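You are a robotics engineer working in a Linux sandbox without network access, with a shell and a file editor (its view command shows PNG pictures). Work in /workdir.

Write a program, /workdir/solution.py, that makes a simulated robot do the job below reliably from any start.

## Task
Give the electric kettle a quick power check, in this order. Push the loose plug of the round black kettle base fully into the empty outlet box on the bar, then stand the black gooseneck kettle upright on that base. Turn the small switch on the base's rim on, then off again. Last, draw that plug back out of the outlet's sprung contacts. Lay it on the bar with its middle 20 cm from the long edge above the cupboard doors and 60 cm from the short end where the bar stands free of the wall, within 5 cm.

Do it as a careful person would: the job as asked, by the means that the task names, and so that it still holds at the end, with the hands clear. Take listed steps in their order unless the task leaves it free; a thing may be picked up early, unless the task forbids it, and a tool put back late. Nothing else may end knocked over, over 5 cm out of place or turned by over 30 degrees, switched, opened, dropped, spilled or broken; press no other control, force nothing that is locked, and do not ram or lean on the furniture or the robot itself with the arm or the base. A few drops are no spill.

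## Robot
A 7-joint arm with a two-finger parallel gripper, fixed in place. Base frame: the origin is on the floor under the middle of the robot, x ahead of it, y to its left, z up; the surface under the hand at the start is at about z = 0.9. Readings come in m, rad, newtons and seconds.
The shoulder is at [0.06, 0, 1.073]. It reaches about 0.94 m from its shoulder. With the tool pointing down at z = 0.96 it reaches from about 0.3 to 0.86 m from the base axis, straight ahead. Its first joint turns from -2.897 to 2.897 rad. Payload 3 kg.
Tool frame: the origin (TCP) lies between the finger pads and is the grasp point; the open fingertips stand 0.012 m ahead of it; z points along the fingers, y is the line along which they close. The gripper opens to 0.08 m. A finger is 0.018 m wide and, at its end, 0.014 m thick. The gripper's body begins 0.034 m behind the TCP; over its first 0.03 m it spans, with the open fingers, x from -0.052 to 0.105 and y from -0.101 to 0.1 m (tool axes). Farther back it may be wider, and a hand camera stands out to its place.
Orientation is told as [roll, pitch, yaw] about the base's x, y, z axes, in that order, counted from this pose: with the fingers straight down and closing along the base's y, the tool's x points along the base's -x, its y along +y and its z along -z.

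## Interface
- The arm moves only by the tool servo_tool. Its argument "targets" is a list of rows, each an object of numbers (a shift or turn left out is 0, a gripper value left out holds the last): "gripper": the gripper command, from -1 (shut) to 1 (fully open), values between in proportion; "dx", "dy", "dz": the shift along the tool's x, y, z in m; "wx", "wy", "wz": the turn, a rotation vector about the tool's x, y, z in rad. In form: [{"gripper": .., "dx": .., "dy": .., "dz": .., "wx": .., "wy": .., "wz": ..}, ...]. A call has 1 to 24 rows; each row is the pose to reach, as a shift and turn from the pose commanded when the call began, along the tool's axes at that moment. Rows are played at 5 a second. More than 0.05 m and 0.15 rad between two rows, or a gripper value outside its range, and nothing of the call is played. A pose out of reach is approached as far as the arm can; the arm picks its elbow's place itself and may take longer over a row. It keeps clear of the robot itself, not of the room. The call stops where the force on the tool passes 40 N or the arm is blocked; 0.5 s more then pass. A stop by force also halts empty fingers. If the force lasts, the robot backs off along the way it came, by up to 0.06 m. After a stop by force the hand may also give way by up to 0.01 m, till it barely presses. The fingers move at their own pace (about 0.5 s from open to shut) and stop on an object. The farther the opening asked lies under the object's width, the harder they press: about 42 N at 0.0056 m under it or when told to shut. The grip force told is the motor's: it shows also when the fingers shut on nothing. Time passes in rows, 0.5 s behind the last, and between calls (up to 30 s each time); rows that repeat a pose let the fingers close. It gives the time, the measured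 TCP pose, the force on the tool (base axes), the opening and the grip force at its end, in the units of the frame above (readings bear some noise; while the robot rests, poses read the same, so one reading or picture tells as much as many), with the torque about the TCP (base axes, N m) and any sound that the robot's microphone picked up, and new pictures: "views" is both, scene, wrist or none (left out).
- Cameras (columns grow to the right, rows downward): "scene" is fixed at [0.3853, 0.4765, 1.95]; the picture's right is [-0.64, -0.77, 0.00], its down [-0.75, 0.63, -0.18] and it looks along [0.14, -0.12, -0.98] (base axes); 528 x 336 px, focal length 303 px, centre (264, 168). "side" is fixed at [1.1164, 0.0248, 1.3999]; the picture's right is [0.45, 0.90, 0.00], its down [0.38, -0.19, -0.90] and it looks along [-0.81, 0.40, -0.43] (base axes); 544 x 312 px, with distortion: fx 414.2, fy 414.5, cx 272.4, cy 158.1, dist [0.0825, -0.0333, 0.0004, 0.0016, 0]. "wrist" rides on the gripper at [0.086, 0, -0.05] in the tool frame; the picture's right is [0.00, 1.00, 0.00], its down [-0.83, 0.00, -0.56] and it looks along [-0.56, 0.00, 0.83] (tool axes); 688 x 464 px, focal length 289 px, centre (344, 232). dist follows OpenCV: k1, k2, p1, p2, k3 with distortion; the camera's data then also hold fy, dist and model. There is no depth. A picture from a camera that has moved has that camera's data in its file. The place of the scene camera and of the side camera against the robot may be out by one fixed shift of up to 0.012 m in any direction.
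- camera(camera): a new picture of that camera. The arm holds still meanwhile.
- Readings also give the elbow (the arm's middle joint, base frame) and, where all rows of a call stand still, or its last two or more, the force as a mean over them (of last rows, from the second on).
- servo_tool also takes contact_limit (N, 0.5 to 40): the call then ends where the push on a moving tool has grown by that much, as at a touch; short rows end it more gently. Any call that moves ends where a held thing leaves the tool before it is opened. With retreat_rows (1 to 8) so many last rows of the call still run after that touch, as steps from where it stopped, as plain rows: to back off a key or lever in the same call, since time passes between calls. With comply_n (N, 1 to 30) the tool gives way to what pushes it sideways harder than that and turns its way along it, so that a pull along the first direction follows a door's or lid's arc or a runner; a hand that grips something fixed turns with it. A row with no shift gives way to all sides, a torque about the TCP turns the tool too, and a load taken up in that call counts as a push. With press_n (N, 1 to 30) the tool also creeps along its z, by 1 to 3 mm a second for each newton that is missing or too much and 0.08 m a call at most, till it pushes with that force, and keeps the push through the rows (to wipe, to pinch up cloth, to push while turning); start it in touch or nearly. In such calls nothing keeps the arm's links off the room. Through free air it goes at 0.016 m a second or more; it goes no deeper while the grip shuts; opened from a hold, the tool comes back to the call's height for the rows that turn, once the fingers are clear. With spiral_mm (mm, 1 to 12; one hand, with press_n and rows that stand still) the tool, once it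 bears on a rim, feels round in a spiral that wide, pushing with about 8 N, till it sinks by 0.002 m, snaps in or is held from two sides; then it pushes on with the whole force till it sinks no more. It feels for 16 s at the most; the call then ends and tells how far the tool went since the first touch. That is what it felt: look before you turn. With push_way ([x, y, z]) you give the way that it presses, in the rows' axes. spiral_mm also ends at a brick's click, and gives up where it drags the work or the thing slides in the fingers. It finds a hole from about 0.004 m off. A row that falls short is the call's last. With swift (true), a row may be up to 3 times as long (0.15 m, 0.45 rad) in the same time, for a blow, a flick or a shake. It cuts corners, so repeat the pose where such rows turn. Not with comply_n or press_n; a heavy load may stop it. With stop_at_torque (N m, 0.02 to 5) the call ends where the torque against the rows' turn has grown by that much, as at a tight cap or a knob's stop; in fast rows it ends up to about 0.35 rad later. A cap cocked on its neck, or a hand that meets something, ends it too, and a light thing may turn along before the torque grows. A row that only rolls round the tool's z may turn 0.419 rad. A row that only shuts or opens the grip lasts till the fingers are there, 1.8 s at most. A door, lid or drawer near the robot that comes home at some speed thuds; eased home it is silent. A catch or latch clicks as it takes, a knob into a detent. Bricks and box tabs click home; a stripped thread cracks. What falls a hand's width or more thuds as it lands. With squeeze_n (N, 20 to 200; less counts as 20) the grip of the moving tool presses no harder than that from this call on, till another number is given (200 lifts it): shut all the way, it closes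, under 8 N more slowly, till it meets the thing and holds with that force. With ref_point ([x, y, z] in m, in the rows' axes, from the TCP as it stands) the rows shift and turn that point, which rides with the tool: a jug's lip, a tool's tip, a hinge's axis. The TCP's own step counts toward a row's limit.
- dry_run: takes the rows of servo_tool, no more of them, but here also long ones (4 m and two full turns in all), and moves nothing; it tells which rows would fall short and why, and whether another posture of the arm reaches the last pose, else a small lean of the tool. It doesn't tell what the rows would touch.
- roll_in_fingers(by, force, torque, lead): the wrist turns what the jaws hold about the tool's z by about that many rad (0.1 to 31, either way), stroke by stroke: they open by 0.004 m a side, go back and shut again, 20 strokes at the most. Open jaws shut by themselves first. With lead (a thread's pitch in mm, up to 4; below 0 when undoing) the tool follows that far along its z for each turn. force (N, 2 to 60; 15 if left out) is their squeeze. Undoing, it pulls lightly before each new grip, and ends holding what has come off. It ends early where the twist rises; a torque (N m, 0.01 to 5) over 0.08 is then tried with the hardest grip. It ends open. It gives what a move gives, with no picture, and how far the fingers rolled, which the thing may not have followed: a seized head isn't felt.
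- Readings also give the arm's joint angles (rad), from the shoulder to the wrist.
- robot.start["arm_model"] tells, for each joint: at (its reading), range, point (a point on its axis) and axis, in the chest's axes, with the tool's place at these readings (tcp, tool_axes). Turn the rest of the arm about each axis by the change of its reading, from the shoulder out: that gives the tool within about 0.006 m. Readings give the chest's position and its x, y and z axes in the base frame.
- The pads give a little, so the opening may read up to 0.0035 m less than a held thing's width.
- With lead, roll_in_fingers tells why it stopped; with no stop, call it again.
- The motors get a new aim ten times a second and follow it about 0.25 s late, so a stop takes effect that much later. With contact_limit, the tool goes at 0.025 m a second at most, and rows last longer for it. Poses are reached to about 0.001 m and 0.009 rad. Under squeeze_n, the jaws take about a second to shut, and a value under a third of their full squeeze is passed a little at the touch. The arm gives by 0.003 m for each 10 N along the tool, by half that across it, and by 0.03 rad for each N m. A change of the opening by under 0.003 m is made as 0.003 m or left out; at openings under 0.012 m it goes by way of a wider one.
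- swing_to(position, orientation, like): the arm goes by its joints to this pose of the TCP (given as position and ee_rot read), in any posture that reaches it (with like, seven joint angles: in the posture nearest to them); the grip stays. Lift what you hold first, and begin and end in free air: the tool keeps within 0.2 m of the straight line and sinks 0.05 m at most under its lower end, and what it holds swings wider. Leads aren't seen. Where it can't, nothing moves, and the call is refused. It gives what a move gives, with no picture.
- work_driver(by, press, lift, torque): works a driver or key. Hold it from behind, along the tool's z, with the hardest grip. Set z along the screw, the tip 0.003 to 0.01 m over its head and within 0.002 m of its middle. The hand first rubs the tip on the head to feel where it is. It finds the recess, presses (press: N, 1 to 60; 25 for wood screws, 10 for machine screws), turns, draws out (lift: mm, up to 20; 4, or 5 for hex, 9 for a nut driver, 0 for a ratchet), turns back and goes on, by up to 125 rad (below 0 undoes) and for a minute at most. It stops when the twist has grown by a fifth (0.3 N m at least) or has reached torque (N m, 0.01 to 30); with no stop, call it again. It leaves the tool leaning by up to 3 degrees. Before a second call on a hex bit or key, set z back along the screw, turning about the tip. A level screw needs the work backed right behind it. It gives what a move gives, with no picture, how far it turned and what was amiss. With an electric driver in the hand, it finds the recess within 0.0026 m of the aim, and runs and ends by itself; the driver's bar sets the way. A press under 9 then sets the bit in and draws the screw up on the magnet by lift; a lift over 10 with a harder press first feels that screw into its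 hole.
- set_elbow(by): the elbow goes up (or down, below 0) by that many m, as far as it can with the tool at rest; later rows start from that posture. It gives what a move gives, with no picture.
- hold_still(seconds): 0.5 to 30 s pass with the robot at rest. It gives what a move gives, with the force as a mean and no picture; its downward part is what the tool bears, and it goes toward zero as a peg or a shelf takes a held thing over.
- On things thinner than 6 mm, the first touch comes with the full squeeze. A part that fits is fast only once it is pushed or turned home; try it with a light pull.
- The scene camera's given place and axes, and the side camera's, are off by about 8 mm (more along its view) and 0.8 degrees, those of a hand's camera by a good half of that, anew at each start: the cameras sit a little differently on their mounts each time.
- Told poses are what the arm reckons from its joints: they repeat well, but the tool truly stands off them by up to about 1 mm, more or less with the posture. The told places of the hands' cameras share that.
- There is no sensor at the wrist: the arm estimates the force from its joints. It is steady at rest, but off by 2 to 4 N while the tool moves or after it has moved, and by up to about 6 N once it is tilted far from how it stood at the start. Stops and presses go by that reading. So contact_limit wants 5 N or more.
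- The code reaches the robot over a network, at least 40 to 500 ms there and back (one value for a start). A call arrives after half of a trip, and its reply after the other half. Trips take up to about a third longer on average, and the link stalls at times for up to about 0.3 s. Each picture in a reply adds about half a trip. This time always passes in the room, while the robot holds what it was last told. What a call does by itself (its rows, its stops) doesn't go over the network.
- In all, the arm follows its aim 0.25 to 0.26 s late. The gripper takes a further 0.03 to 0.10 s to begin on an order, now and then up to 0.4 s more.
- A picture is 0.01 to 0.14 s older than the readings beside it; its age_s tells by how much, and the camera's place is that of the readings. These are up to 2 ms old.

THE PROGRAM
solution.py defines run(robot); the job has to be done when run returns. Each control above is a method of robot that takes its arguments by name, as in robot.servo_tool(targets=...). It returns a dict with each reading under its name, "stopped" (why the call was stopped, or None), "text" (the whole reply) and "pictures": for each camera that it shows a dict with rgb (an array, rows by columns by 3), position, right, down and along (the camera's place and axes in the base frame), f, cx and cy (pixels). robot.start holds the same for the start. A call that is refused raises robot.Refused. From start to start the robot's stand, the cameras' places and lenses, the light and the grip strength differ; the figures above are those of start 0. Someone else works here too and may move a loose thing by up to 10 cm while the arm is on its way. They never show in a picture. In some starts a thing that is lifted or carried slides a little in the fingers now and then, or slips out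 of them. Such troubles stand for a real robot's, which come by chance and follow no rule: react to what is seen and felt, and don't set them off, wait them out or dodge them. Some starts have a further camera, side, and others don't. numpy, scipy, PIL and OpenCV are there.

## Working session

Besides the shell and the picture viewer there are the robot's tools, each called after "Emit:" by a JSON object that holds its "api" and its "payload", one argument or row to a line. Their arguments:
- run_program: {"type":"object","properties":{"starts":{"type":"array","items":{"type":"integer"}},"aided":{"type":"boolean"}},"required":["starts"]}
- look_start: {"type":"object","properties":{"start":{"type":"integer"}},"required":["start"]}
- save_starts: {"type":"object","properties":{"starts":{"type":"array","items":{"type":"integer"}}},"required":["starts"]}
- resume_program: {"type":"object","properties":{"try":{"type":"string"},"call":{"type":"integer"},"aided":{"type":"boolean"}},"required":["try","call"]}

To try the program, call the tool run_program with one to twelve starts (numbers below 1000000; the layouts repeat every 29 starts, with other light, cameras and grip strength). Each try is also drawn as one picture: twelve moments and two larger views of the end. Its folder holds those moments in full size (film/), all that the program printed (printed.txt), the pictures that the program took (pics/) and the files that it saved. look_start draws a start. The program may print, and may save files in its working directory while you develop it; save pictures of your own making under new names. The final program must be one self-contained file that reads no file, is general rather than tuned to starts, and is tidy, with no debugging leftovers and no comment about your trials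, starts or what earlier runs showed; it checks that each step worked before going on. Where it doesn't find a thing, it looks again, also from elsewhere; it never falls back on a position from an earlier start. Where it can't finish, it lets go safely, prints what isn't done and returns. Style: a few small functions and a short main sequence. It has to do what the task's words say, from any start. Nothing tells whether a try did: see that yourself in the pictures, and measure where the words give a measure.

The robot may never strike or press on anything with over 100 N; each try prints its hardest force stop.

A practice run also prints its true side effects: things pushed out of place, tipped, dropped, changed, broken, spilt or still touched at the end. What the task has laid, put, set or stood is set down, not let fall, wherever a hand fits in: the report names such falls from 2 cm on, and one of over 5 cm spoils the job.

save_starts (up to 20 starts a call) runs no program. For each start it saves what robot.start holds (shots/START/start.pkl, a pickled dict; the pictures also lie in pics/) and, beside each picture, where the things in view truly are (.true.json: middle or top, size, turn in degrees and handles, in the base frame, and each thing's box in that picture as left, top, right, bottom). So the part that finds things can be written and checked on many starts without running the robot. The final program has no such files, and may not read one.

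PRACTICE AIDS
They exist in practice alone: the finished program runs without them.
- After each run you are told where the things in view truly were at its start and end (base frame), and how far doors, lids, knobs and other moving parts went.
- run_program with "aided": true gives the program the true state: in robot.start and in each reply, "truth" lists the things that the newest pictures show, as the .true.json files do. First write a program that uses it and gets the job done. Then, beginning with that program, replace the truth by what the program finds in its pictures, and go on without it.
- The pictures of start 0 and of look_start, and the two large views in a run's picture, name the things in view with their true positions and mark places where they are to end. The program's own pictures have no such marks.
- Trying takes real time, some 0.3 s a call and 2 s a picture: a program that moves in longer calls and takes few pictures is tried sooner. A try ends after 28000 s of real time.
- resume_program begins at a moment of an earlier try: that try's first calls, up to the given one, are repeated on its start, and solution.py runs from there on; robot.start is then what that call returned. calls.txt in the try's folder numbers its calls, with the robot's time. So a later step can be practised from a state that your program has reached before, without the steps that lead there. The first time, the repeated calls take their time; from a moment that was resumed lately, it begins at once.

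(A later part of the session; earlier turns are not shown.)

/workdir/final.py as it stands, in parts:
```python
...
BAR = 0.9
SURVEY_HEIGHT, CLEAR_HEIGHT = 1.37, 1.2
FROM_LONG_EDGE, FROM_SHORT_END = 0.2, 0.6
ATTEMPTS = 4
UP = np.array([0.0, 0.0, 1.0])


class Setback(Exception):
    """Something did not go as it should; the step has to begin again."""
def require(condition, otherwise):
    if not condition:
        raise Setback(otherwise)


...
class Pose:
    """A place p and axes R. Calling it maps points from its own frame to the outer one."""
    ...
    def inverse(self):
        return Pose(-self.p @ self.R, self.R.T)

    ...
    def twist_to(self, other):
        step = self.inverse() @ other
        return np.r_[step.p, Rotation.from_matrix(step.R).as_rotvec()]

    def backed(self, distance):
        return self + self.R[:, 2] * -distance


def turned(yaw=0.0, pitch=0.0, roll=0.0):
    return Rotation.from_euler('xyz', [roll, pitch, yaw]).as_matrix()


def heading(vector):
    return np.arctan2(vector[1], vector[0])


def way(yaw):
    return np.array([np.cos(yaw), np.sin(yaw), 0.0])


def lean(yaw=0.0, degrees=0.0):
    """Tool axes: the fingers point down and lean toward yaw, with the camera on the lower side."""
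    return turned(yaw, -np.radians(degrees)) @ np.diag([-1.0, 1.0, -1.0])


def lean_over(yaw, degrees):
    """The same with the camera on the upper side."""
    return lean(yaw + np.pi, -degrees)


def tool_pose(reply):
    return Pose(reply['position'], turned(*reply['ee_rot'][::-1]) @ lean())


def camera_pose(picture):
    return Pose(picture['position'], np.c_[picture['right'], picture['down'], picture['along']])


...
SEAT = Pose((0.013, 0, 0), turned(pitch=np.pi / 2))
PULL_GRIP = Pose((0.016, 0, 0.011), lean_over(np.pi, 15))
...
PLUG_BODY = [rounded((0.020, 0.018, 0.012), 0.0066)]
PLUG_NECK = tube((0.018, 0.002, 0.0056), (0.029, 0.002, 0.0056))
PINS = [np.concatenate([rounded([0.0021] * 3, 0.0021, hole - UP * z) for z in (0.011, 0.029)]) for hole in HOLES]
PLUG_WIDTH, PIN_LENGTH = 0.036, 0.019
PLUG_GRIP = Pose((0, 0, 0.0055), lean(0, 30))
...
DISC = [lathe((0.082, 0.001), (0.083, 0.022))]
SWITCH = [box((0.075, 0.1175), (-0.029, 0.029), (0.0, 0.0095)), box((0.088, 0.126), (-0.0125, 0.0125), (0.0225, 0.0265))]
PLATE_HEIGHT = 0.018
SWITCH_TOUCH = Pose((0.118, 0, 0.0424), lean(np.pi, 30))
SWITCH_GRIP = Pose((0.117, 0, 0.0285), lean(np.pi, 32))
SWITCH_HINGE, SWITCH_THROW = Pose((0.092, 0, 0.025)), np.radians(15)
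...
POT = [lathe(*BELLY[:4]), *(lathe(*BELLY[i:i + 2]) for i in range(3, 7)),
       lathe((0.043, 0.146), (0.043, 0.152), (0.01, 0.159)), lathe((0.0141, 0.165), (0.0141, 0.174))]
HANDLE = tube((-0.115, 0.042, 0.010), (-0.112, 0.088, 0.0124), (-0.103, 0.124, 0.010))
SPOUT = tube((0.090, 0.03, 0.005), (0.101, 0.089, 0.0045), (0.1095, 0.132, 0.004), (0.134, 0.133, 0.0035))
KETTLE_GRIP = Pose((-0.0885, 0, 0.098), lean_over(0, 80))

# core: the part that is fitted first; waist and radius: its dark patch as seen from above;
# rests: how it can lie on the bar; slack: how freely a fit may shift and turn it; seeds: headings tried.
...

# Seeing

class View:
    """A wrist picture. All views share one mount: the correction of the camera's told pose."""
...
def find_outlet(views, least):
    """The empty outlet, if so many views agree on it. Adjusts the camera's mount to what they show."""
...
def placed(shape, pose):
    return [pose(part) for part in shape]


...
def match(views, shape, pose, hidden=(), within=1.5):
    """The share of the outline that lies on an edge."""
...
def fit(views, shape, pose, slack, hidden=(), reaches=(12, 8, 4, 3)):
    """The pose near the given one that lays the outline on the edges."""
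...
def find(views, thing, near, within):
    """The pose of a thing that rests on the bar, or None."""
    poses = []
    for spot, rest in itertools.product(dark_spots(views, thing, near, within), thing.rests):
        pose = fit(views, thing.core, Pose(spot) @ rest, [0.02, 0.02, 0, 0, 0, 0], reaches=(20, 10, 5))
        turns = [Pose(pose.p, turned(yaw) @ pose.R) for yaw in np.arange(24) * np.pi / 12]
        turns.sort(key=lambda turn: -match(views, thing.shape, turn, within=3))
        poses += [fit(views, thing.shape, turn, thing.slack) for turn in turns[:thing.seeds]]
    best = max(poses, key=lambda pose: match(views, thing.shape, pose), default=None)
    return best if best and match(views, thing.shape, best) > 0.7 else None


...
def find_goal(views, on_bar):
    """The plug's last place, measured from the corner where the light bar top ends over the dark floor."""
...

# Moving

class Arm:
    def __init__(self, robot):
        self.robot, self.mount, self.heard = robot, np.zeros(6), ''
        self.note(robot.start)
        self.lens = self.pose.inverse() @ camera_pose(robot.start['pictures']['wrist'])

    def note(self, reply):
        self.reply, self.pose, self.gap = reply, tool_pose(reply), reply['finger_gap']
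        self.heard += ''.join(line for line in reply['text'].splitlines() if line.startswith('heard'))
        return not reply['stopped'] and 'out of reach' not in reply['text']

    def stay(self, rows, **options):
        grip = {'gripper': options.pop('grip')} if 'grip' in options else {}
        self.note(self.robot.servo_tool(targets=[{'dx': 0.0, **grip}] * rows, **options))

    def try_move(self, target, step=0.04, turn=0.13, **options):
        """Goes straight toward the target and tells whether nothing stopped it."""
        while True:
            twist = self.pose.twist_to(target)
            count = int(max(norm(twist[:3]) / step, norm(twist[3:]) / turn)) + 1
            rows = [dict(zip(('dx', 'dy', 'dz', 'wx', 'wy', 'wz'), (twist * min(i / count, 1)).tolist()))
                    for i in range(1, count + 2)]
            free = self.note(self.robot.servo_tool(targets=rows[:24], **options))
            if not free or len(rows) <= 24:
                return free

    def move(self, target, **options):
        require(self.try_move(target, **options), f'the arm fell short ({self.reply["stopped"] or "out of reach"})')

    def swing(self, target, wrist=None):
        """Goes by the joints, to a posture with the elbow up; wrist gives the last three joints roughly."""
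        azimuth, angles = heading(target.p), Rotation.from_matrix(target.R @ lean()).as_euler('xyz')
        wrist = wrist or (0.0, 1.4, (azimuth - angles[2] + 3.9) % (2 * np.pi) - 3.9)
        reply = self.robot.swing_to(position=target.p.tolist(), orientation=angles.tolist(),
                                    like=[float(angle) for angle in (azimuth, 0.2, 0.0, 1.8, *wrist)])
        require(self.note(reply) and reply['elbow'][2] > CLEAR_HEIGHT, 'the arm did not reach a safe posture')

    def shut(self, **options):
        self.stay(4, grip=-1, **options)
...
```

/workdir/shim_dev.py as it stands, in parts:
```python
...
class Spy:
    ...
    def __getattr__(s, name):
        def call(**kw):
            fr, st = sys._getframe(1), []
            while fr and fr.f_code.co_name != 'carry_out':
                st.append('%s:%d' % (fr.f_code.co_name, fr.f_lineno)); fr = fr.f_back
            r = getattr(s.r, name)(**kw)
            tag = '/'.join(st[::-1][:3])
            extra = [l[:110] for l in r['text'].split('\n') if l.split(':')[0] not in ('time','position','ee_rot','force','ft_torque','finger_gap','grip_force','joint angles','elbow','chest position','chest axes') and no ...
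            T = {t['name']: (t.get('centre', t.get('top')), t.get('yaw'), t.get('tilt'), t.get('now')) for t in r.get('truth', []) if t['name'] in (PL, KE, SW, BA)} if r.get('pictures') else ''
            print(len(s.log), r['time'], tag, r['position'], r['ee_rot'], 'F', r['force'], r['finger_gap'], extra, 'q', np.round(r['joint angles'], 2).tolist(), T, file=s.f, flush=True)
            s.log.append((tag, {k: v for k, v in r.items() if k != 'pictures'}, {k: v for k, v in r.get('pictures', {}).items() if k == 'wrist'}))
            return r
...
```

View /tmp/a.png

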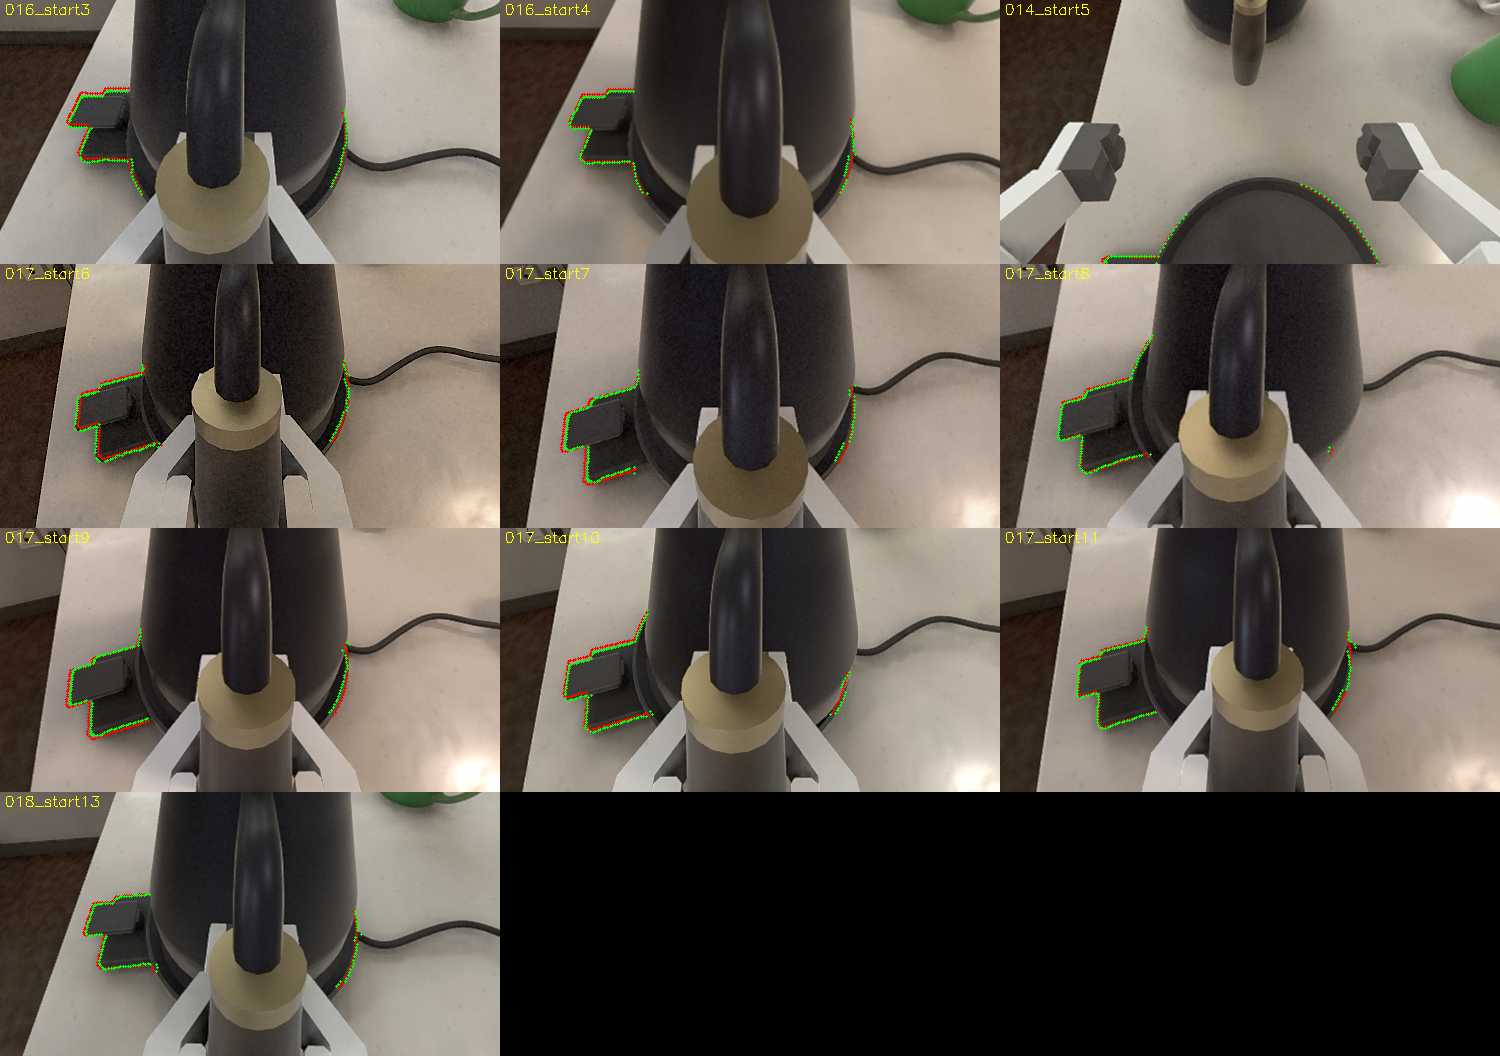

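```bash
cd /workdir; python3 - <<'EOF'
s=open('final.py').read()
a=s.index('# core: the part'); b=s.index('# Seeing')
s=s[:a]+'''# core: the part that is fitted first; waist, radius: the height and size of its dark patch as seen from above;
# rests: how it can lie on the bar; slack, play: how freely it shifts and turns there and between the fingers.
Thing = namedtuple('Thing', 'name shape core waist radius rests slack play')
STANDING = [0.01, 0.01, 0.0005, 0, 0, 0.2]
BASE = Thing('base', DISC + SWITCH, DISC, 0.015, 0.078, [Pose()], STANDING, None)
KETTLE = Thing('kettle', POT + HANDLE + SPOUT, POT, 0.04, 0.06, [Pose()], STANDING,
               [0.004, 0.003, 0.004, 0.03, 0.06, 0.02])
PLUG = Thing('plug', PLUG_BODY + PLUG_NECK, PLUG_BODY, 0.03, 0.016,
             [Pose(UP * 0.031), Pose(UP * 0.027, turned(pitch=0.5))], [0.01, 0.01, 0.003, 0.05, 0.2, 0.2],
             [0.003, 0.0002, 0.003, 0.002, 0.04, 0.002])
SLIDES = [Pose((x, 0, z), turned(pitch=pitch)) for pitch in (0, -0.09, 0.09)
          for x, z in ((0, 0), (0.005, 0), (-0.005, 0), (0, 0.005), (0, -0.005))]


'''+s[b:]
s=s.replace('turns[:thing.seeds]','turns[:3]')
a=s.index('# Moving')
s=s[:a]+'''# Moving

class Arm:
    """The robot, its last readings and what it has heard since `heard` was cleared."""

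    def __init__(self, robot):
        self.robot, self.mount, self.heard, self.holding = robot, np.zeros(6), '', False
        self.note(robot.start)
        self.lens = self.pose.inverse() @ camera_pose(robot.start['pictures']['wrist'])

    def note(self, reply):
        self.reply, self.pose, self.gap = reply, tool_pose(reply), reply['finger_gap']
        self.heard += ''.join(line for line in reply['text'].splitlines() if line.startswith('heard'))
        return not reply['stopped'] and 'out of reach' not in reply['text']

    def stay(self, rows, **options):
        self.note(self.robot.servo_tool(targets=rows, **options))

    def try_move(self, target, step=0.04, turn=0.13, **options):
        """Goes straight toward the target and tells whether nothing stopped it."""
        for _ in range(4):
            twist = self.pose.twist_to(target)
            count = int(max(norm(twist[:3]) / step, norm(twist[3:]) / turn)) + 1
            rows = [dict(zip(('dx', 'dy', 'dz', 'wx', 'wy', 'wz'), (twist * min(i / count, 1)).tolist()))
                    for i in range(1, count + 2)]
            free = self.note(self.robot.servo_tool(targets=rows[:24], **options))
            if not free or len(rows) <= 24:
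                return free
        return False

    def move(self, target, **options):
        free = self.try_move(target, **options)
        require(free, self.reply['stopped'] or 'a pose is out of reach')

    def swing(self, target, elbow=0.0, wrist=None):
        """Goes by the joints to a posture with the elbow up, rolled to the right by `elbow`."""
        azimuth, angles = heading(target.p), Rotation.from_matrix(target.R @ lean()).as_euler('xyz')
        wrist = wrist or (0.0, 1.4, (azimuth - angles[2] + 3.9) % (2 * np.pi) - 3.9)
        reply = self.robot.swing_to(position=target.p.tolist(), orientation=angles.tolist(),
                                    like=[float(angle) for angle in (azimuth - elbow, 0.2, elbow, 1.8, *wrist)])
        require(self.note(reply) and reply['elbow'][2] > CLEAR_HEIGHT, 'the arm did not reach a safe posture')

    def shut(self, **options):
        self.stay([{'gripper': -1}] * 4, **options)

    def open(self, gap=0.08):
        for _ in range(3):
            self.stay([{'gripper': gap / 0.04 - 1}] * 3, squeeze_n=200)
            if self.gap > gap - 0.004:
                self.holding = False
                return
        raise Setback('the fingers did not open')

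    def bears_weight(self):
        return self.reply['force'][2] < -7

    def view(self):
        self.stay([{'dx': 0}], views='wrist')
        return View(self.reply, self.mount)

    def look_at(self, point, axes, height):
        """A view centred on the point, with the tool at that height, or as nearly so as the arm reaches."""
        camera = Pose(UP * height, axes) @ self.lens
        centre = camera.p + camera.R[:, 2] * (point[2] - camera.p[2]) / camera.R[2, 2]
        self.try_move(Pose(UP * height + point - centre, axes))
        require(not self.reply['stopped'], self.reply['stopped'])
        return self.view()

    def withdraw(self):
        """Backs out along the fingers, rises clear of everything and stands the open hand upright."""
        if self.pose.p[2] < BAR + 0.15:
            self.move(self.pose.backed(0.06))
        azimuth, radius, height = heading(self.pose.p), norm(self.pose.p[:2]), max(self.pose.p[2], CLEAR_HEIGHT)
        steeper = Rotation.from_rotvec(np.cross(UP, self.pose.R[:, 2]) * 0.3).as_matrix()
        self.move(Pose(way(azimuth) * min(radius, 0.7) + UP * height, steeper @ self.pose.R))
        self.open()
        self.swing(Pose(way(azimuth) * np.clip(radius, 0.45, 0.6) + UP * height, lean(azimuth)))

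    def let_go(self):
        """Sets down whatever the hand still holds, and gets clear."""
        if self.holding and (self.gap > 0.02 or self.bears_weight()):
            self.try_move(self.pose + UP * -0.045, step=0.004, contact_limit=8)
        if self.gap < 0.044:
            self.open(0.08 if self.gap < 0.02 else 0.06)
        self.withdraw()


# Handling

def locate(arm, scene, thing, last):
    """Finds a thing anew at its last place; failing that, all round the base, from higher up and other sides."""
    tilt = np.clip((norm(last.p[:2]) - 0.68) * 100, -10, 25)
    for height, turns, near, within in ((1.16, (-0.4, 0.4), last.p, 0.05), (1.26, (0.7, 0, -0.7), scene.base.p, 0.4)):
        views = [arm.look_at(last.p, lean(heading(last.p) + turn, tilt), height) for turn in turns]
        pose = find(views, thing, near, within)
        if pose:
            return pose, views
    raise Setback(f'the {thing.name} was not found')


def grasp(arm, thing, pose, grip, views, hidden=()):
    """Aims anew from close by, brings the fingers round the thing, checks that it is still there and shuts them."""
    arm.move((pose @ grip).backed(0.08), step=0.025)
    view = arm.view()
    pose = fit([*views, view], thing.shape, pose, thing.slack, hidden, reaches=(6, 4, 3))
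    require(match([view], thing.core, pose, hidden, within=3) > 0.6, f'the {thing.name} has moved')
    arm.move(pose @ grip, step=0.005, contact_limit=12)
    require(match([arm.view()], thing.core, pose, hidden, within=6) > 0.5, f'the {thing.name} has moved')
    arm.shut()
    arm.holding = True


def in_hand(arm, view, thing, grip, details=()):
    """The tool's pose in the frame of the held thing, which may have slid since it was held by that grip."""
    poses = [fit([view], thing.core, arm.pose @ slide @ grip.inverse(), thing.play) for slide in SLIDES]
    matches = np.array([match([view], thing.core, pose) for pose in poses])
    pose = poses[np.argmax(matches > matches.max() - 0.04)]
    pose = fit([view], [*thing.core, *details], pose, thing.play, reaches=(6, 4, 3))
    return pose.inverse() @ arm.pose if matches.max() > 0.5 else grip


def require_plug(arm):
    require(abs(arm.gap - PLUG_WIDTH) < 0.005, 'the plug is not in the fingers')


def take_plug(arm, scene):
    """Picks the plug up from the bar. The elbow is rolled so that the forearm stays high at the outlet."""
    scene.plug, views = locate(arm, scene, PLUG, scene.plug)
    arm.open(0.064)
    above = (scene.plug @ PLUG_GRIP).backed(0.1).p[:2]
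    arm.swing(Pose([*above, CLEAR_HEIGHT - 0.03], lean(heading(scene.plug.R[:, 0]), 10)), elbow=0.45)
    grasp(arm, PLUG, scene.plug, PLUG_GRIP, views)
    require_plug(arm)
    arm.move(arm.pose + UP * 0.025, step=0.01)


def carry_plug(arm, target):
    """Carries the plug low over the bar; it is turned half way with the hand upright."""
    start, end = ((heading(pose.R[:, 1]) % (2 * np.pi) - np.pi / 2) for pose in (arm.pose, target))
    middle = (arm.pose.p + target.p) / 2
    arm.move(Pose([*middle[:2], BAR + 0.076], lean((start + end) / 2)), step=0.02)
    arm.move(target, step=0.02)
    require_plug(arm)


def lay_plug(arm, scene, spot):
    """Sets the held plug down on its pins, with its cord along the outlet's face toward the base."""
    across = scene.outlet.R[:, 1]
    over = Pose([*spot[:2], BAR + 0.058], lean(heading(across * ((scene.base.p - spot) @ across)), 32))
    carry_plug(arm, over)
    scene.plug = Pose(over.p - UP * 0.03)
    require(not arm.try_move(over + UP * -0.035, step=0.003, contact_limit=7), 'the plug did not touch the bar')
    arm.open(0.06)


def insert(arm, scene):
    """Lines the held plug up with the holes and pushes it home; tells whether it snapped in."""
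    view = arm.view()
    scene.outlet = find_outlet([*scene.views, view], 4)
    out, grip = scene.outlet.R[:, 0], in_hand(arm, view, PLUG, PLUG_GRIP)
    arm.move(scene.outlet @ SEAT @ grip + out * (PIN_LENGTH + 0.007), step=0.01)
    home = scene.outlet @ SEAT @ in_hand(arm, arm.view(), PLUG, grip, PINS)
    arm.move(home + out * (PIN_LENGTH + 0.004), step=0.01)
    require_plug(arm)
    arm.heard = ''
    if arm.try_move(home + out * (PIN_LENGTH - 0.005), step=0.002, contact_limit=8):
        arm.try_move(home + out * -0.012, step=0.003, contact_limit=33)
    else:
        arm.stay([{'dx': 0}] * 3, press_n=30, spiral_mm=4, push_way=(-out @ arm.pose.R).tolist())
    if 'snap' not in arm.heard:
        arm.move(arm.pose + out * (0.045 - (arm.pose.p - home.p) @ out), step=0.004)
    return 'snap' in arm.heard


def pull_plug(arm, scene):
    """Draws the plug straight out, gripping it from above so that the forearm clears the kettle."""
    grip, out = scene.outlet @ PULL_GRIP, scene.outlet.R[:, 0]
    arm.swing(grip + out * 0.07 + UP * 0.25)
    arm.open(0.06)
    arm.move(grip.backed(0.1))
    arm.move(grip.backed(0.025))
    arm.move(grip, step=0.004, contact_limit=12)
    arm.shut()
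    require_plug(arm)
    arm.heard, scene.plug = '', scene.outlet @ SEAT + out * 0.04
    arm.try_move(arm.pose + out * 0.035, step=0.003)
    arm.holding = scene.unplugged = 'pop' in arm.heard
    require(scene.unplugged, 'the plug did not come out')
    require_plug(arm)


def hold_kettle_over(arm, place, grip, height):
    """Brings the held kettle level over a place; gives the grip as it then is, and the view that shows it."""
    arm.move(place @ grip + UP * height, step=0.012)
    view = arm.view()
    require(arm.bears_weight(), 'the kettle is not in the hand')
    return in_hand(arm, view, KETTLE, grip), view


def set_kettle(arm, place, grip):
    """Lowers the held kettle until the place bears it, and lets go."""
    grip, _ = hold_kettle_over(arm, place, grip, 0.012)
    arm.move(place @ grip + UP * 0.008, step=0.005)
    arm.try_move(place @ grip + UP * -0.008, step=0.002, contact_limit=8)
    arm.open()


def inspect_kettle(arm, scene):
    """Looks at the kettle and the base under it from two sides."""
    place = scene.base.p
    views = [arm.look_at(place, lean(heading(place) + turn, 10), CLEAR_HEIGHT - 0.02) for turn in (0.3, -0.8)]
    base = placed(BASE.shape, scene.base)
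    scene.kettle = fit(views, KETTLE.shape, scene.kettle, [0.01, 0.01, 0.003, 0.05, 0.05, 0.1], base)
    scene.base = fit(views, BASE.shape, scene.base, BASE.slack, placed(KETTLE.shape, scene.kettle))
    scene.on_base = match(views, KETTLE.shape, scene.kettle, base, within=3) > 0.6
    return views


def press_switch(arm, scene):
    """Presses the switch's paddle down with the shut fingertips."""
    touch = scene.base @ SWITCH_TOUCH
    arm.shut()
    arm.move(touch + UP * 0.008, step=0.015)
    arm.heard = ''
    for depth in (0.008, 0.012):
        if 'click' not in arm.heard:
            arm.try_move(touch + UP * -depth, step=0.002, contact_limit=28)
    scene.switched_on = 'click' in arm.heard
    arm.move(touch + UP * 0.015)
    require(scene.switched_on, 'the switch did not click')


def lift_switch(arm, scene):
    """Pinches the switch's paddle and turns it back up about its hinge."""
    grip, hinge = scene.base @ SWITCH_GRIP, scene.base @ SWITCH_HINGE
    arm.open(0.048)
    arm.move(grip.backed(0.025))
    arm.heard = ''
    arm.move(grip, step=0.01)
    arm.shut(squeeze_n=30)
    for share in (0.5, 1.0, 1.25):
        if 'click' not in arm.heard:
            arm.try_move(hinge @ Pose(R=turned(pitch=-SWITCH_THROW * share)) @ hinge.inverse() @ grip, turn=0.04)
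    arm.open(0.048)
    require('click' in arm.heard, 'the switch did not click back')


# The steps of the job

def survey(arm, scene):
    """Finds the outlet, the base, the kettle, the plug and the plug's last place."""
    arm.move(Pose([*arm.pose.p[:2], SURVEY_HEIGHT], arm.pose.R))
    shift, overview = next(scene.sweeps), []
    for azimuth, radius, yaw, tilt in SURVEY:
        arm.move(Pose(way(azimuth + shift) * radius + UP * SURVEY_HEIGHT, lean(yaw + shift, tilt)))
        overview.append(arm.view())
    outlet = find_outlet(overview, 2)
    scene.views = overview + [arm.look_at(outlet.p, lean(heading(-outlet.R[:, 0]) + turn, tilt), height)
                              for turn, tilt, height in ((0.7, 18, 1.1), (-0.5, 22, 1.06))]
    scene.outlet = find_outlet(scene.views, 4)
    scene.base, scene.kettle = (find(overview, thing, np.zeros(3), 1.05) for thing in (BASE, KETTLE))
    require(scene.base and scene.kettle, 'the kettle or its base was not found')
    scene.plug = find(overview, PLUG, scene.base.p, CORD_LENGTH)
    require(scene.plug, 'the plug was not found')
    scene.goal = find_goal(overview, scene.base.p)


def plug_in(arm, scene):
    take_plug(arm, scene)
    carry_plug(arm, scene.outlet @ SEAT @ PLUG_GRIP + scene.outlet.R[:, 0] * 0.05)
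    if not (insert(arm, scene) or insert(arm, scene)):
        lay_plug(arm, scene, scene.plug.p)
        raise Setback('the plug did not go in')
    arm.open(0.06)
    arm.move(arm.pose.backed(0.03))
    view, seat = arm.view(), scene.outlet @ SEAT
    plug = fit([view], PLUG.core, seat, [0.002, 0.002, 0.002, 0, 0, 0], reaches=(6, 4, 3))
    require(match([view], PLUG.core, plug) > 0.5 and norm(plug.p - seat.p) < 0.005, 'the plug is not in the outlet')


def stand_kettle(arm, scene):
    if scene.on_base:
        views = inspect_kettle(arm, scene)
    else:
        scene.base, _ = locate(arm, scene, BASE, scene.base)
        scene.kettle, views = locate(arm, scene, KETTLE, scene.kettle)
    arm.swing(scene.kettle @ Pose((-0.22, 0, 0.25), lean_over(0, 65)), wrist=(2.0, 0.9, 0.55))
    grasp(arm, KETTLE, scene.kettle, KETTLE_GRIP, views, placed(BASE.shape, scene.base))
    grip, _ = hold_kettle_over(arm, scene.kettle, KETTLE_GRIP, BAR + 0.04 - scene.kettle.p[2])
    place = Pose(scene.base.p + UP * PLATE_HEIGHT, turned(heading(scene.base.p) + HANDLE_ASIDE))
    grip, view = hold_kettle_over(arm, place, grip, 0.022)
    if match([view], BASE.shape, scene.base, placed(KETTLE.shape, arm.pose @ grip.inverse()), within=3) < 0.6:
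        set_kettle(arm, scene.kettle, hold_kettle_over(arm, scene.kettle, grip, 0.04)[0])
        raise Setback('the base has moved')
    scene.kettle, scene.on_base = place, True
    set_kettle(arm, place, grip)
    arm.withdraw()
    inspect_kettle(arm, scene)
    require(scene.on_base and norm((scene.kettle.p - scene.base.p)[:2]) < 0.007 and scene.kettle.R[2, 2] > np.cos(0.05),
            'the kettle does not stand upright on the middle of its base')


def work_switch(arm, scene):
    near = (scene.base @ SWITCH_TOUCH).backed(0.09)
    arm.swing(Pose([*near.p[:2], CLEAR_HEIGHT], lean(heading(near.R[:, 2]), 10)), elbow=-0.3)
    arm.move(near)
    if not scene.switched_on:
        press_switch(arm, scene)
    lift_switch(arm, scene)


def put_plug_away(arm, scene):
    (take_plug if scene.unplugged else pull_plug)(arm, scene)
    lay_plug(arm, scene, scene.goal)
    arm.withdraw()
    scene.plug, _ = locate(arm, scene, PLUG, scene.plug)
    require(norm((scene.plug.p - scene.goal)[:2]) < 0.035, 'the plug lies too far from its place')


STEPS = [('finding the things', survey),
         ('plugging in', plug_in),
         ('standing the kettle on its base', stand_kettle),
         ('turning the switch on and off', work_switch),
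         ('unplugging and laying the plug down', put_plug_away)]


def succeeds(action, arm, *arguments):
    try:
        action(arm, *arguments)
    except (Setback, arm.robot.Refused) as reason:
        print('Setback:', reason)
        return False
    return True


def carry_out(step, arm, scene):
    """Tries a step until its checks hold. After each try the hand lets go and gets clear."""
    for _ in range(ATTEMPTS):
        done = succeeds(step, arm, scene)
        clear = succeeds(Arm.let_go, arm) or succeeds(Arm.let_go, arm)
        if done or not clear:
            return done and clear
    return False


def run(robot):
    arm = Arm(robot)
    scene = SimpleNamespace(sweeps=itertools.cycle((0.0, -0.25, 0.25)), on_base=False, switched_on=False, unplugged=False)
    for index, (_, step) in enumerate(STEPS):
        if not carry_out(step, arm, scene):
            print('Not done:', '; '.join(name for name, _ in STEPS[index:]))
            return
    print('The power check is done.')
'''
s=s.replace('''ATTEMPTS = 4
''','''ATTEMPTS = 4
# The tool's azimuth, radius, yaw and lean for each view of the overview.
SURVEY = [(1.0, 0.45, 1.0, -12), (0.5, 0.4, 0.3, -5), (0.0, 0.42, -0.1, -15), (-0.45, 0.45, -0.9, -15),
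          (0.35, 0.55, 1.2, -10)]
''')
s=s.replace('PLUG_WIDTH, PIN_LENGTH = 0.036, 0.019','PLUG_WIDTH, PIN_LENGTH, CORD_LENGTH = 0.036, 0.019, 0.36')
s=s.replace('''KETTLE_GRIP = Pose((-0.0885, 0, 0.098), lean_over(0, 80))
''','''KETTLE_GRIP = Pose((-0.0885, 0, 0.098), lean_over(0, 80))
HANDLE_ASIDE = 0.62  # rad off the line to the robot: room for the wrist, and the switch stays free
''')
open('final.py','w').write(s)
t=open('shim_dev.py').read()
t=t.replace("fr.f_code.co_name != 'carry_out'","fr.f_code.co_name != 'succeeds'")
open('shim_dev.py','w').write(t)
EOF
cat final.py shim_dev.py > solution.py; python3 -c "import solution"
```

```text
(no output)
```

Emit:
{"api": "run_program", "payload": {
  "starts": [12,14,15,16,17,18],
  "aided": true
}}

```text
start 12: the program ran to its end; ended at 246 s after 118 calls; force stops 0; side effects: none; picture: runs/019_start12/film.png
truly, at the start (base frame, m): kettle base plug middle [0.65, 0.28, 0.921], turned 180.0 degrees; socket middle [0.776, 0.34, 0.962], turned -90.0 degrees; gooseneck kettle middle [0.47, 0.707, 0.975], turned 90.0 degrees; kettle's base top [0.485, 0.425, 0.918], turned 90.0 degrees; kettle switch middle [0.377, 0.425, 0.925], turned to -0.0 degrees (shut 0.0, open 14.0); kettle lid middle [0.47, 0.7, 1.059], turned 90.0 degrees; kettle base middle [0.467, 0.425, 0.912], turned 90.0 degrees
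truly, at the end (base frame, m): kettle base plug middle [0.544, 0.258, 0.92], turned 156.0 degrees; socket middle [0.776, 0.34, 0.962], turned -90.0 degrees; gooseneck kettle middle [0.488, 0.43, 0.993], turned 79.0 degrees; kettle's base top [0.487, 0.425, 0.918], turned 89.0 degrees; kettle switch middle [0.379, 0.426, 0.925], turned to -0.0 degrees (shut 0.0, open 14.0); kettle lid middle [0.486, 0.424, 1.077], turned 79.0 degrees; kettle base cord middle [0.601, 0.345, 0.916]; kettle base middle [0.469, 0.425, 0.912], turned 89.0 degrees; hopper lid middle [0.535, -0.16, 1.256], turned 90.0 degrees; dosing cup middle [0.4, -0.03, 0.925], turned 90.0 degrees; grinder switch middle [0.438, -0.16, 1.102], turned to 0.0 degrees (shut 0.0, open 60.0); burr grinder middle [0.513, -0.16, 1.074], turned 90.0 degrees; burr grinder plug middle [0.762, 0.02, 0.962], turned -90.0 degrees; burr grinder cord middle [0.683, -0.038, 0.906]; steel grounds cup middle [0.47, -0.16, 0.957], turned 90.0 degrees
truly, parts that move: kettle switch turns from 0 (shut) to 14 (open) degrees: -0 at the start, -0 to 14 on the way, -0 at the end; grinder switch turns from 0 (shut) to 60 (open) degrees: 0 at the start, 0 to 0 on the way, 0 at the end; dial turns from 0 (shut) to 355 (open) degrees: 0 at the start, 0 to 0 on the way, 0 at the end; cup cupboard door turns from 0 (shut) to 108 (open) degrees: 0 at the start, 0 to 0 on the way, 0 at the end
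The power check is done.

start 14: the program ran to its end; ended at 273 s after 119 calls; force stops 0; side effects: none; picture: runs/019_start14/film.png
truly, at the start (base frame, m): kettle base plug middle [0.6, 0.28, 0.921], turned 180.0 degrees; socket middle [0.726, 0.34, 0.962], turned -90.0 degrees; gooseneck kettle middle [0.42, 0.707, 0.975], turned 90.0 degrees; kettle's base top [0.435, 0.425, 0.918], turned 90.0 degrees; kettle switch middle [0.327, 0.425, 0.925], turned to -0.0 degrees (shut 0.0, open 14.0); kettle base middle [0.417, 0.425, 0.912], turned 90.0 degrees; kettle base cord middle [0.585, 0.384, 0.928]; kettle lid middle [0.42, 0.7, 1.059], turned 90.0 degrees
truly, at the end (base frame, m): kettle base plug middle [0.493, 0.253, 0.92], turned 158.0 degrees; socket middle [0.726, 0.34, 0.962], turned -90.0 degrees; gooseneck kettle middle [0.437, 0.43, 0.993], turned 81.0 degrees; kettle's base top [0.436, 0.424, 0.918], turned 90.0 degrees; kettle switch middle [0.328, 0.425, 0.925], turned to -0.0 degrees (shut 0.0, open 14.0); kettle lid middle [0.436, 0.423, 1.077], turned 81.0 degrees; kettle base cord middle [0.549, 0.343, 0.916]; kettle base middle [0.419, 0.424, 0.912], turned 90.0 degrees; dosing cup middle [0.35, -0.03, 0.925], turned 90.0 degrees; burr grinder middle [0.463, -0.16, 1.074], turned 90.0 degrees; burr grinder plug middle [0.712, 0.02, 0.962], turned -90.0 degrees; burr grinder cord middle [0.633, -0.038, 0.906]; steel grounds cup middle [0.42, -0.16, 0.957], turned 90.0 degrees
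truly, parts that move: kettle switch turns from 0 (shut) to 14 (open) degrees: -0 at the start, -0 to 14 on the way, -0 at the end; grinder switch turns from 0 (shut) to 60 (open) degrees: 0 at the start, 0 to 0 on the way, 0 at the end; dial turns from 0 (shut) to 355 (open) degrees: 0 at the start, 0 to 0 on the way, 0 at the end; cup cupboard door turns from 0 (shut) to 108 (open) degrees: 0 at the start, 0 to 0 on the way, 0 at the end
The power check is done.

start 15: the program ran to its end; ended at 261 s after 118 calls; force stops 0; side effects: none; picture: runs/019_start15/film.png
truly, at the start (base frame, m): kettle base plug middle [0.65, 0.28, 0.921], turned 180.0 degrees; socket middle [0.776, 0.34, 0.962], turned -90.0 degrees; gooseneck kettle middle [0.47, 0.707, 0.975], turned 90.0 degrees; kettle's base top [0.485, 0.425, 0.918], turned 90.0 degrees; kettle switch middle [0.377, 0.425, 0.925], turned to -0.0 degrees (shut 0.0, open 14.0); hopper lid middle [0.535, -0.16, 1.256], turned 90.0 degrees; grinder switch middle [0.438, -0.16, 1.102], turned to 0.0 degrees (shut 0.0, open 60.0); burr grinder middle [0.513, -0.16, 1.074], turned 90.0 degrees; dosing cup middle [0.4, -0.03, 0.925], turned 90.0 degrees; steel grounds cup middle [0.47, -0.16, 0.957], turned 90.0 degrees
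truly, at the end (base frame, m): kettle base plug middle [0.544, 0.252, 0.92], turned 159.0 degrees; socket middle [0.776, 0.34, 0.962], turned -90.0 degrees; gooseneck kettle middle [0.488, 0.431, 0.993], turned 75.0 degrees; kettle's base top [0.486, 0.425, 0.918], turned 90.0 degrees; kettle switch middle [0.378, 0.426, 0.925], turned to -0.0 degrees (shut 0.0, open 14.0); kettle lid middle [0.486, 0.425, 1.077], turned 75.0 degrees; kettle base cord middle [0.599, 0.342, 0.916]; hopper lid middle [0.535, -0.16, 1.256], turned 90.0 degrees; kettle base middle [0.469, 0.425, 0.912], turned 90.0 degrees; dosing cup middle [0.4, -0.03, 0.925], turned 90.0 degrees; grinder switch middle [0.438, -0.16, 1.102], turned to 0.0 degrees (shut 0.0, open 60.0); burr grinder middle [0.513, -0.16, 1.074], turned 90.0 degrees; burr grinder plug middle [0.762, 0.02, 0.962], turned -90.0 degrees; burr grinder cord middle [0.683, -0.038, 0.906]; steel grounds cup middle [0.47, -0.16, 0.957], turned 90.0 degrees
truly, parts that move: kettle switch turns from 0 (shut) to 14 (open) degrees: -0 at the start, -0 to 14 on the way, -0 at the end; grinder switch turns from 0 (shut) to 60 (open) degrees: 0 at the start, 0 to 0 on the way, 0 at the end; dial turns from 0 (shut) to 355 (open) degrees: 0 at the start, 0 to 0 on the way, 0 at the end; cup cupboard door turns from 0 (shut) to 108 (open) degrees: 0 at the start, 0 to 0 on the way, 0 at the end
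The power check is done.

start 16: the program ran to its end; ended at 249 s after 119 calls; force stops 0; side effects: none; picture: runs/019_start16/film.png
truly, at the start (base frame, m): kettle base plug middle [0.6, 0.33, 0.921], turned 180.0 degrees; socket middle [0.726, 0.39, 0.962], turned -90.0 degrees; gooseneck kettle middle [0.42, 0.757, 0.975], turned 90.0 degrees; kettle's base top [0.435, 0.475, 0.918], turned 90.0 degrees; kettle switch middle [0.327, 0.475, 0.925], turned to -0.0 degrees (shut 0.0, open 14.0); hopper lid middle [0.485, -0.11, 1.256], turned 90.0 degrees; burr grinder middle [0.463, -0.11, 1.074], turned 90.0 degrees; burr grinder plug middle [0.712, 0.07, 0.962], turned -90.0 degrees; steel grounds cup middle [0.42, -0.11, 0.957], turned 90.0 degrees; dosing cup middle [0.35, 0.02, 0.925], turned 90.0 degrees; burr grinder cord middle [0.633, 0.012, 0.906]; lid middle [0.67, -0.225, 1.017], turned -90.0 degrees
truly, at the end (base frame, m): kettle base plug middle [0.492, 0.305, 0.92], turned 157.0 degrees; socket middle [0.726, 0.39, 0.962], turned -90.0 degrees; gooseneck kettle middle [0.438, 0.481, 0.993], turned 83.0 degrees; kettle's base top [0.436, 0.474, 0.918], turned 90.0 degrees; kettle switch middle [0.328, 0.475, 0.925], turned to -0.0 degrees (shut 0.0, open 14.0); kettle lid middle [0.437, 0.474, 1.077], turned 83.0 degrees; kettle base cord middle [0.549, 0.394, 0.916]; hopper lid middle [0.485, -0.11, 1.256], turned 90.0 degrees; kettle base middle [0.419, 0.474, 0.912], turned 90.0 degrees; dosing cup middle [0.35, 0.02, 0.925], turned 90.0 degrees; burr grinder middle [0.463, -0.11, 1.074], turned 90.0 degrees; burr grinder plug middle [0.712, 0.07, 0.962], turned -90.0 degrees; burr grinder cord middle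 [0.633, 0.012, 0.906]; steel grounds cup middle [0.42, -0.11, 0.957], turned 90.0 degrees
truly, parts that move: kettle switch turns from 0 (shut) to 14 (open) degrees: -0 at the start, -0 to 14 on the way, -0 at the end; grinder switch turns from 0 (shut) to 60 (open) degrees: 0 at the start, 0 to 0 on the way, 0 at the end; dial turns from 0 (shut) to 355 (open) degrees: 0 at the start, 0 to 0 on the way, 0 at the end; cup cupboard door turns from 0 (shut) to 108 (open) degrees: 0 at the start, 0 to 0 on the way, 0 at the end
The power check is done.

start 17: the program ran to its end; ended at 237 s after 119 calls; force stops 0; side effects: none; picture: runs/019_start17/film.png
truly, at the start (base frame, m): kettle base plug middle [0.6, 0.28, 0.921], turned 180.0 degrees; socket middle [0.726, 0.34, 0.962], turned -90.0 degrees; gooseneck kettle middle [0.42, 0.707, 0.975], turned 90.0 degrees; kettle's base top [0.435, 0.425, 0.918], turned 90.0 degrees; kettle switch middle [0.327, 0.425, 0.925], turned to -0.0 degrees (shut 0.0, open 14.0); hopper lid middle [0.485, -0.16, 1.256], turned 90.0 degrees; grinder switch middle [0.388, -0.16, 1.102], turned to 0.0 degrees (shut 0.0, open 60.0); burr grinder middle [0.463, -0.16, 1.074], turned 90.0 degrees; dosing cup middle [0.35, -0.03, 0.925], turned 90.0 degrees; steel grounds cup middle [0.42, -0.16, 0.957], turned 90.0 degrees; burr grinder plug middle [0.712, 0.02, 0.962], turned -90.0 degrees; burr grinder cord middle [0.633, -0.038, 0.906]
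truly, at the end (base frame, m): kettle base plug middle [0.493, 0.253, 0.92], turned 159.0 degrees; socket middle [0.726, 0.34, 0.962], turned -90.0 degrees; gooseneck kettle middle [0.438, 0.43, 0.993], turned 78.0 degrees; kettle's base top [0.436, 0.424, 0.918], turned 90.0 degrees; kettle switch middle [0.328, 0.425, 0.925], turned to -0.0 degrees (shut 0.0, open 14.0); kettle lid middle [0.437, 0.423, 1.077], turned 78.0 degrees; kettle base cord middle [0.549, 0.343, 0.916]; kettle base middle [0.419, 0.424, 0.912], turned 90.0 degrees; hopper lid middle [0.485, -0.16, 1.256], turned 90.0 degrees; dosing cup middle [0.35, -0.03, 0.925], turned 90.0 degrees; grinder switch middle [0.388, -0.16, 1.102], turned to 0.0 degrees (shut 0.0, open 60.0); burr grinder middle [0.463, -0.16, 1.074], turned 90.0 degrees; burr grinder plug middle [0.712, 0.02, 0.962], turned -90.0 degrees; burr grinder cord middle [0.633, -0.038, 0.906]; steel grounds cup middle [0.42, -0.16, 0.957], turned 90.0 degrees
truly, parts that move: kettle switch turns from 0 (shut) to 14 (open) degrees: -0 at the start, -0 to 14 on the way, -0 at the end; grinder switch turns from 0 (shut) to 60 (open) degrees: 0 at the start, 0 to 0 on the way, 0 at the end; dial turns from 0 (shut) to 355 (open) degrees: 0 at the start, 0 to 0 on the way, 0 at the end; cup cupboard door turns from 0 (shut) to 108 (open) degrees: 0 at the start, 0 to 0 on the way, 0 at the end
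The power check is done.

start 18: the program ran to its end; ended at 232 s after 119 calls; force stops 0; side effects: none; picture: runs/019_start18/film.png
truly, at the start (base frame, m): kettle base plug middle [0.6, 0.33, 0.921], turned 180.0 degrees; socket middle [0.726, 0.39, 0.962], turned -90.0 degrees; gooseneck kettle middle [0.42, 0.757, 0.975], turned 90.0 degrees; kettle's base top [0.435, 0.475, 0.918], turned 90.0 degrees; kettle switch middle [0.327, 0.475, 0.925], turned to -0.0 degrees (shut 0.0, open 14.0); kettle lid middle [0.42, 0.75, 1.059], turned 90.0 degrees; kettle base middle [0.417, 0.475, 0.912], turned 90.0 degrees
truly, at the end (base frame, m): kettle base plug middle [0.49, 0.302, 0.92], turned 156.0 degrees; socket middle [0.726, 0.39, 0.962], turned -90.0 degrees; gooseneck kettle middle [0.438, 0.48, 0.993], turned 83.0 degrees; kettle's base top [0.437, 0.474, 0.918], turned 89.0 degrees; kettle switch middle [0.329, 0.475, 0.925], turned to -0.0 degrees (shut 0.0, open 14.0); kettle lid middle [0.438, 0.474, 1.077], turned 83.0 degrees; kettle base cord middle [0.548, 0.391, 0.916]; hopper lid middle [0.485, -0.11, 1.256], turned 90.0 degrees; kettle base middle [0.42, 0.474, 0.912], turned 89.0 degrees; dosing cup middle [0.35, 0.02, 0.925], turned 90.0 degrees; grinder switch middle [0.388, -0.11, 1.102], turned to 0.0 degrees (shut 0.0, open 60.0); burr grinder middle [0.463, -0.11, 1.074], turned 90.0 degrees; burr grinder plug middle [0.712, 0.07, 0.962], turned -90.0 degrees; burr grinder cord middle [0.633, 0.012, 0.906]; steel grounds cup middle [0.42, -0.11, 0.957], turned 90.0 degrees
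truly, parts that move: kettle switch turns from 0 (shut) to 14 (open) degrees: -0 at the start, -0 to 14 on the way, -0 at the end; grinder switch turns from 0 (shut) to 60 (open) degrees: 0 at the start, 0 to 0 on the way, 0 at the end; dial turns from 0 (shut) to 355 (open) degrees: 0 at the start, 0 to 0 on the way, 0 at the end; cup cupboard door turns from 0 (shut) to 108 (open) degrees: 0 at the start, 0 to 0 on the way, 0 at the end
The power check is done.
```

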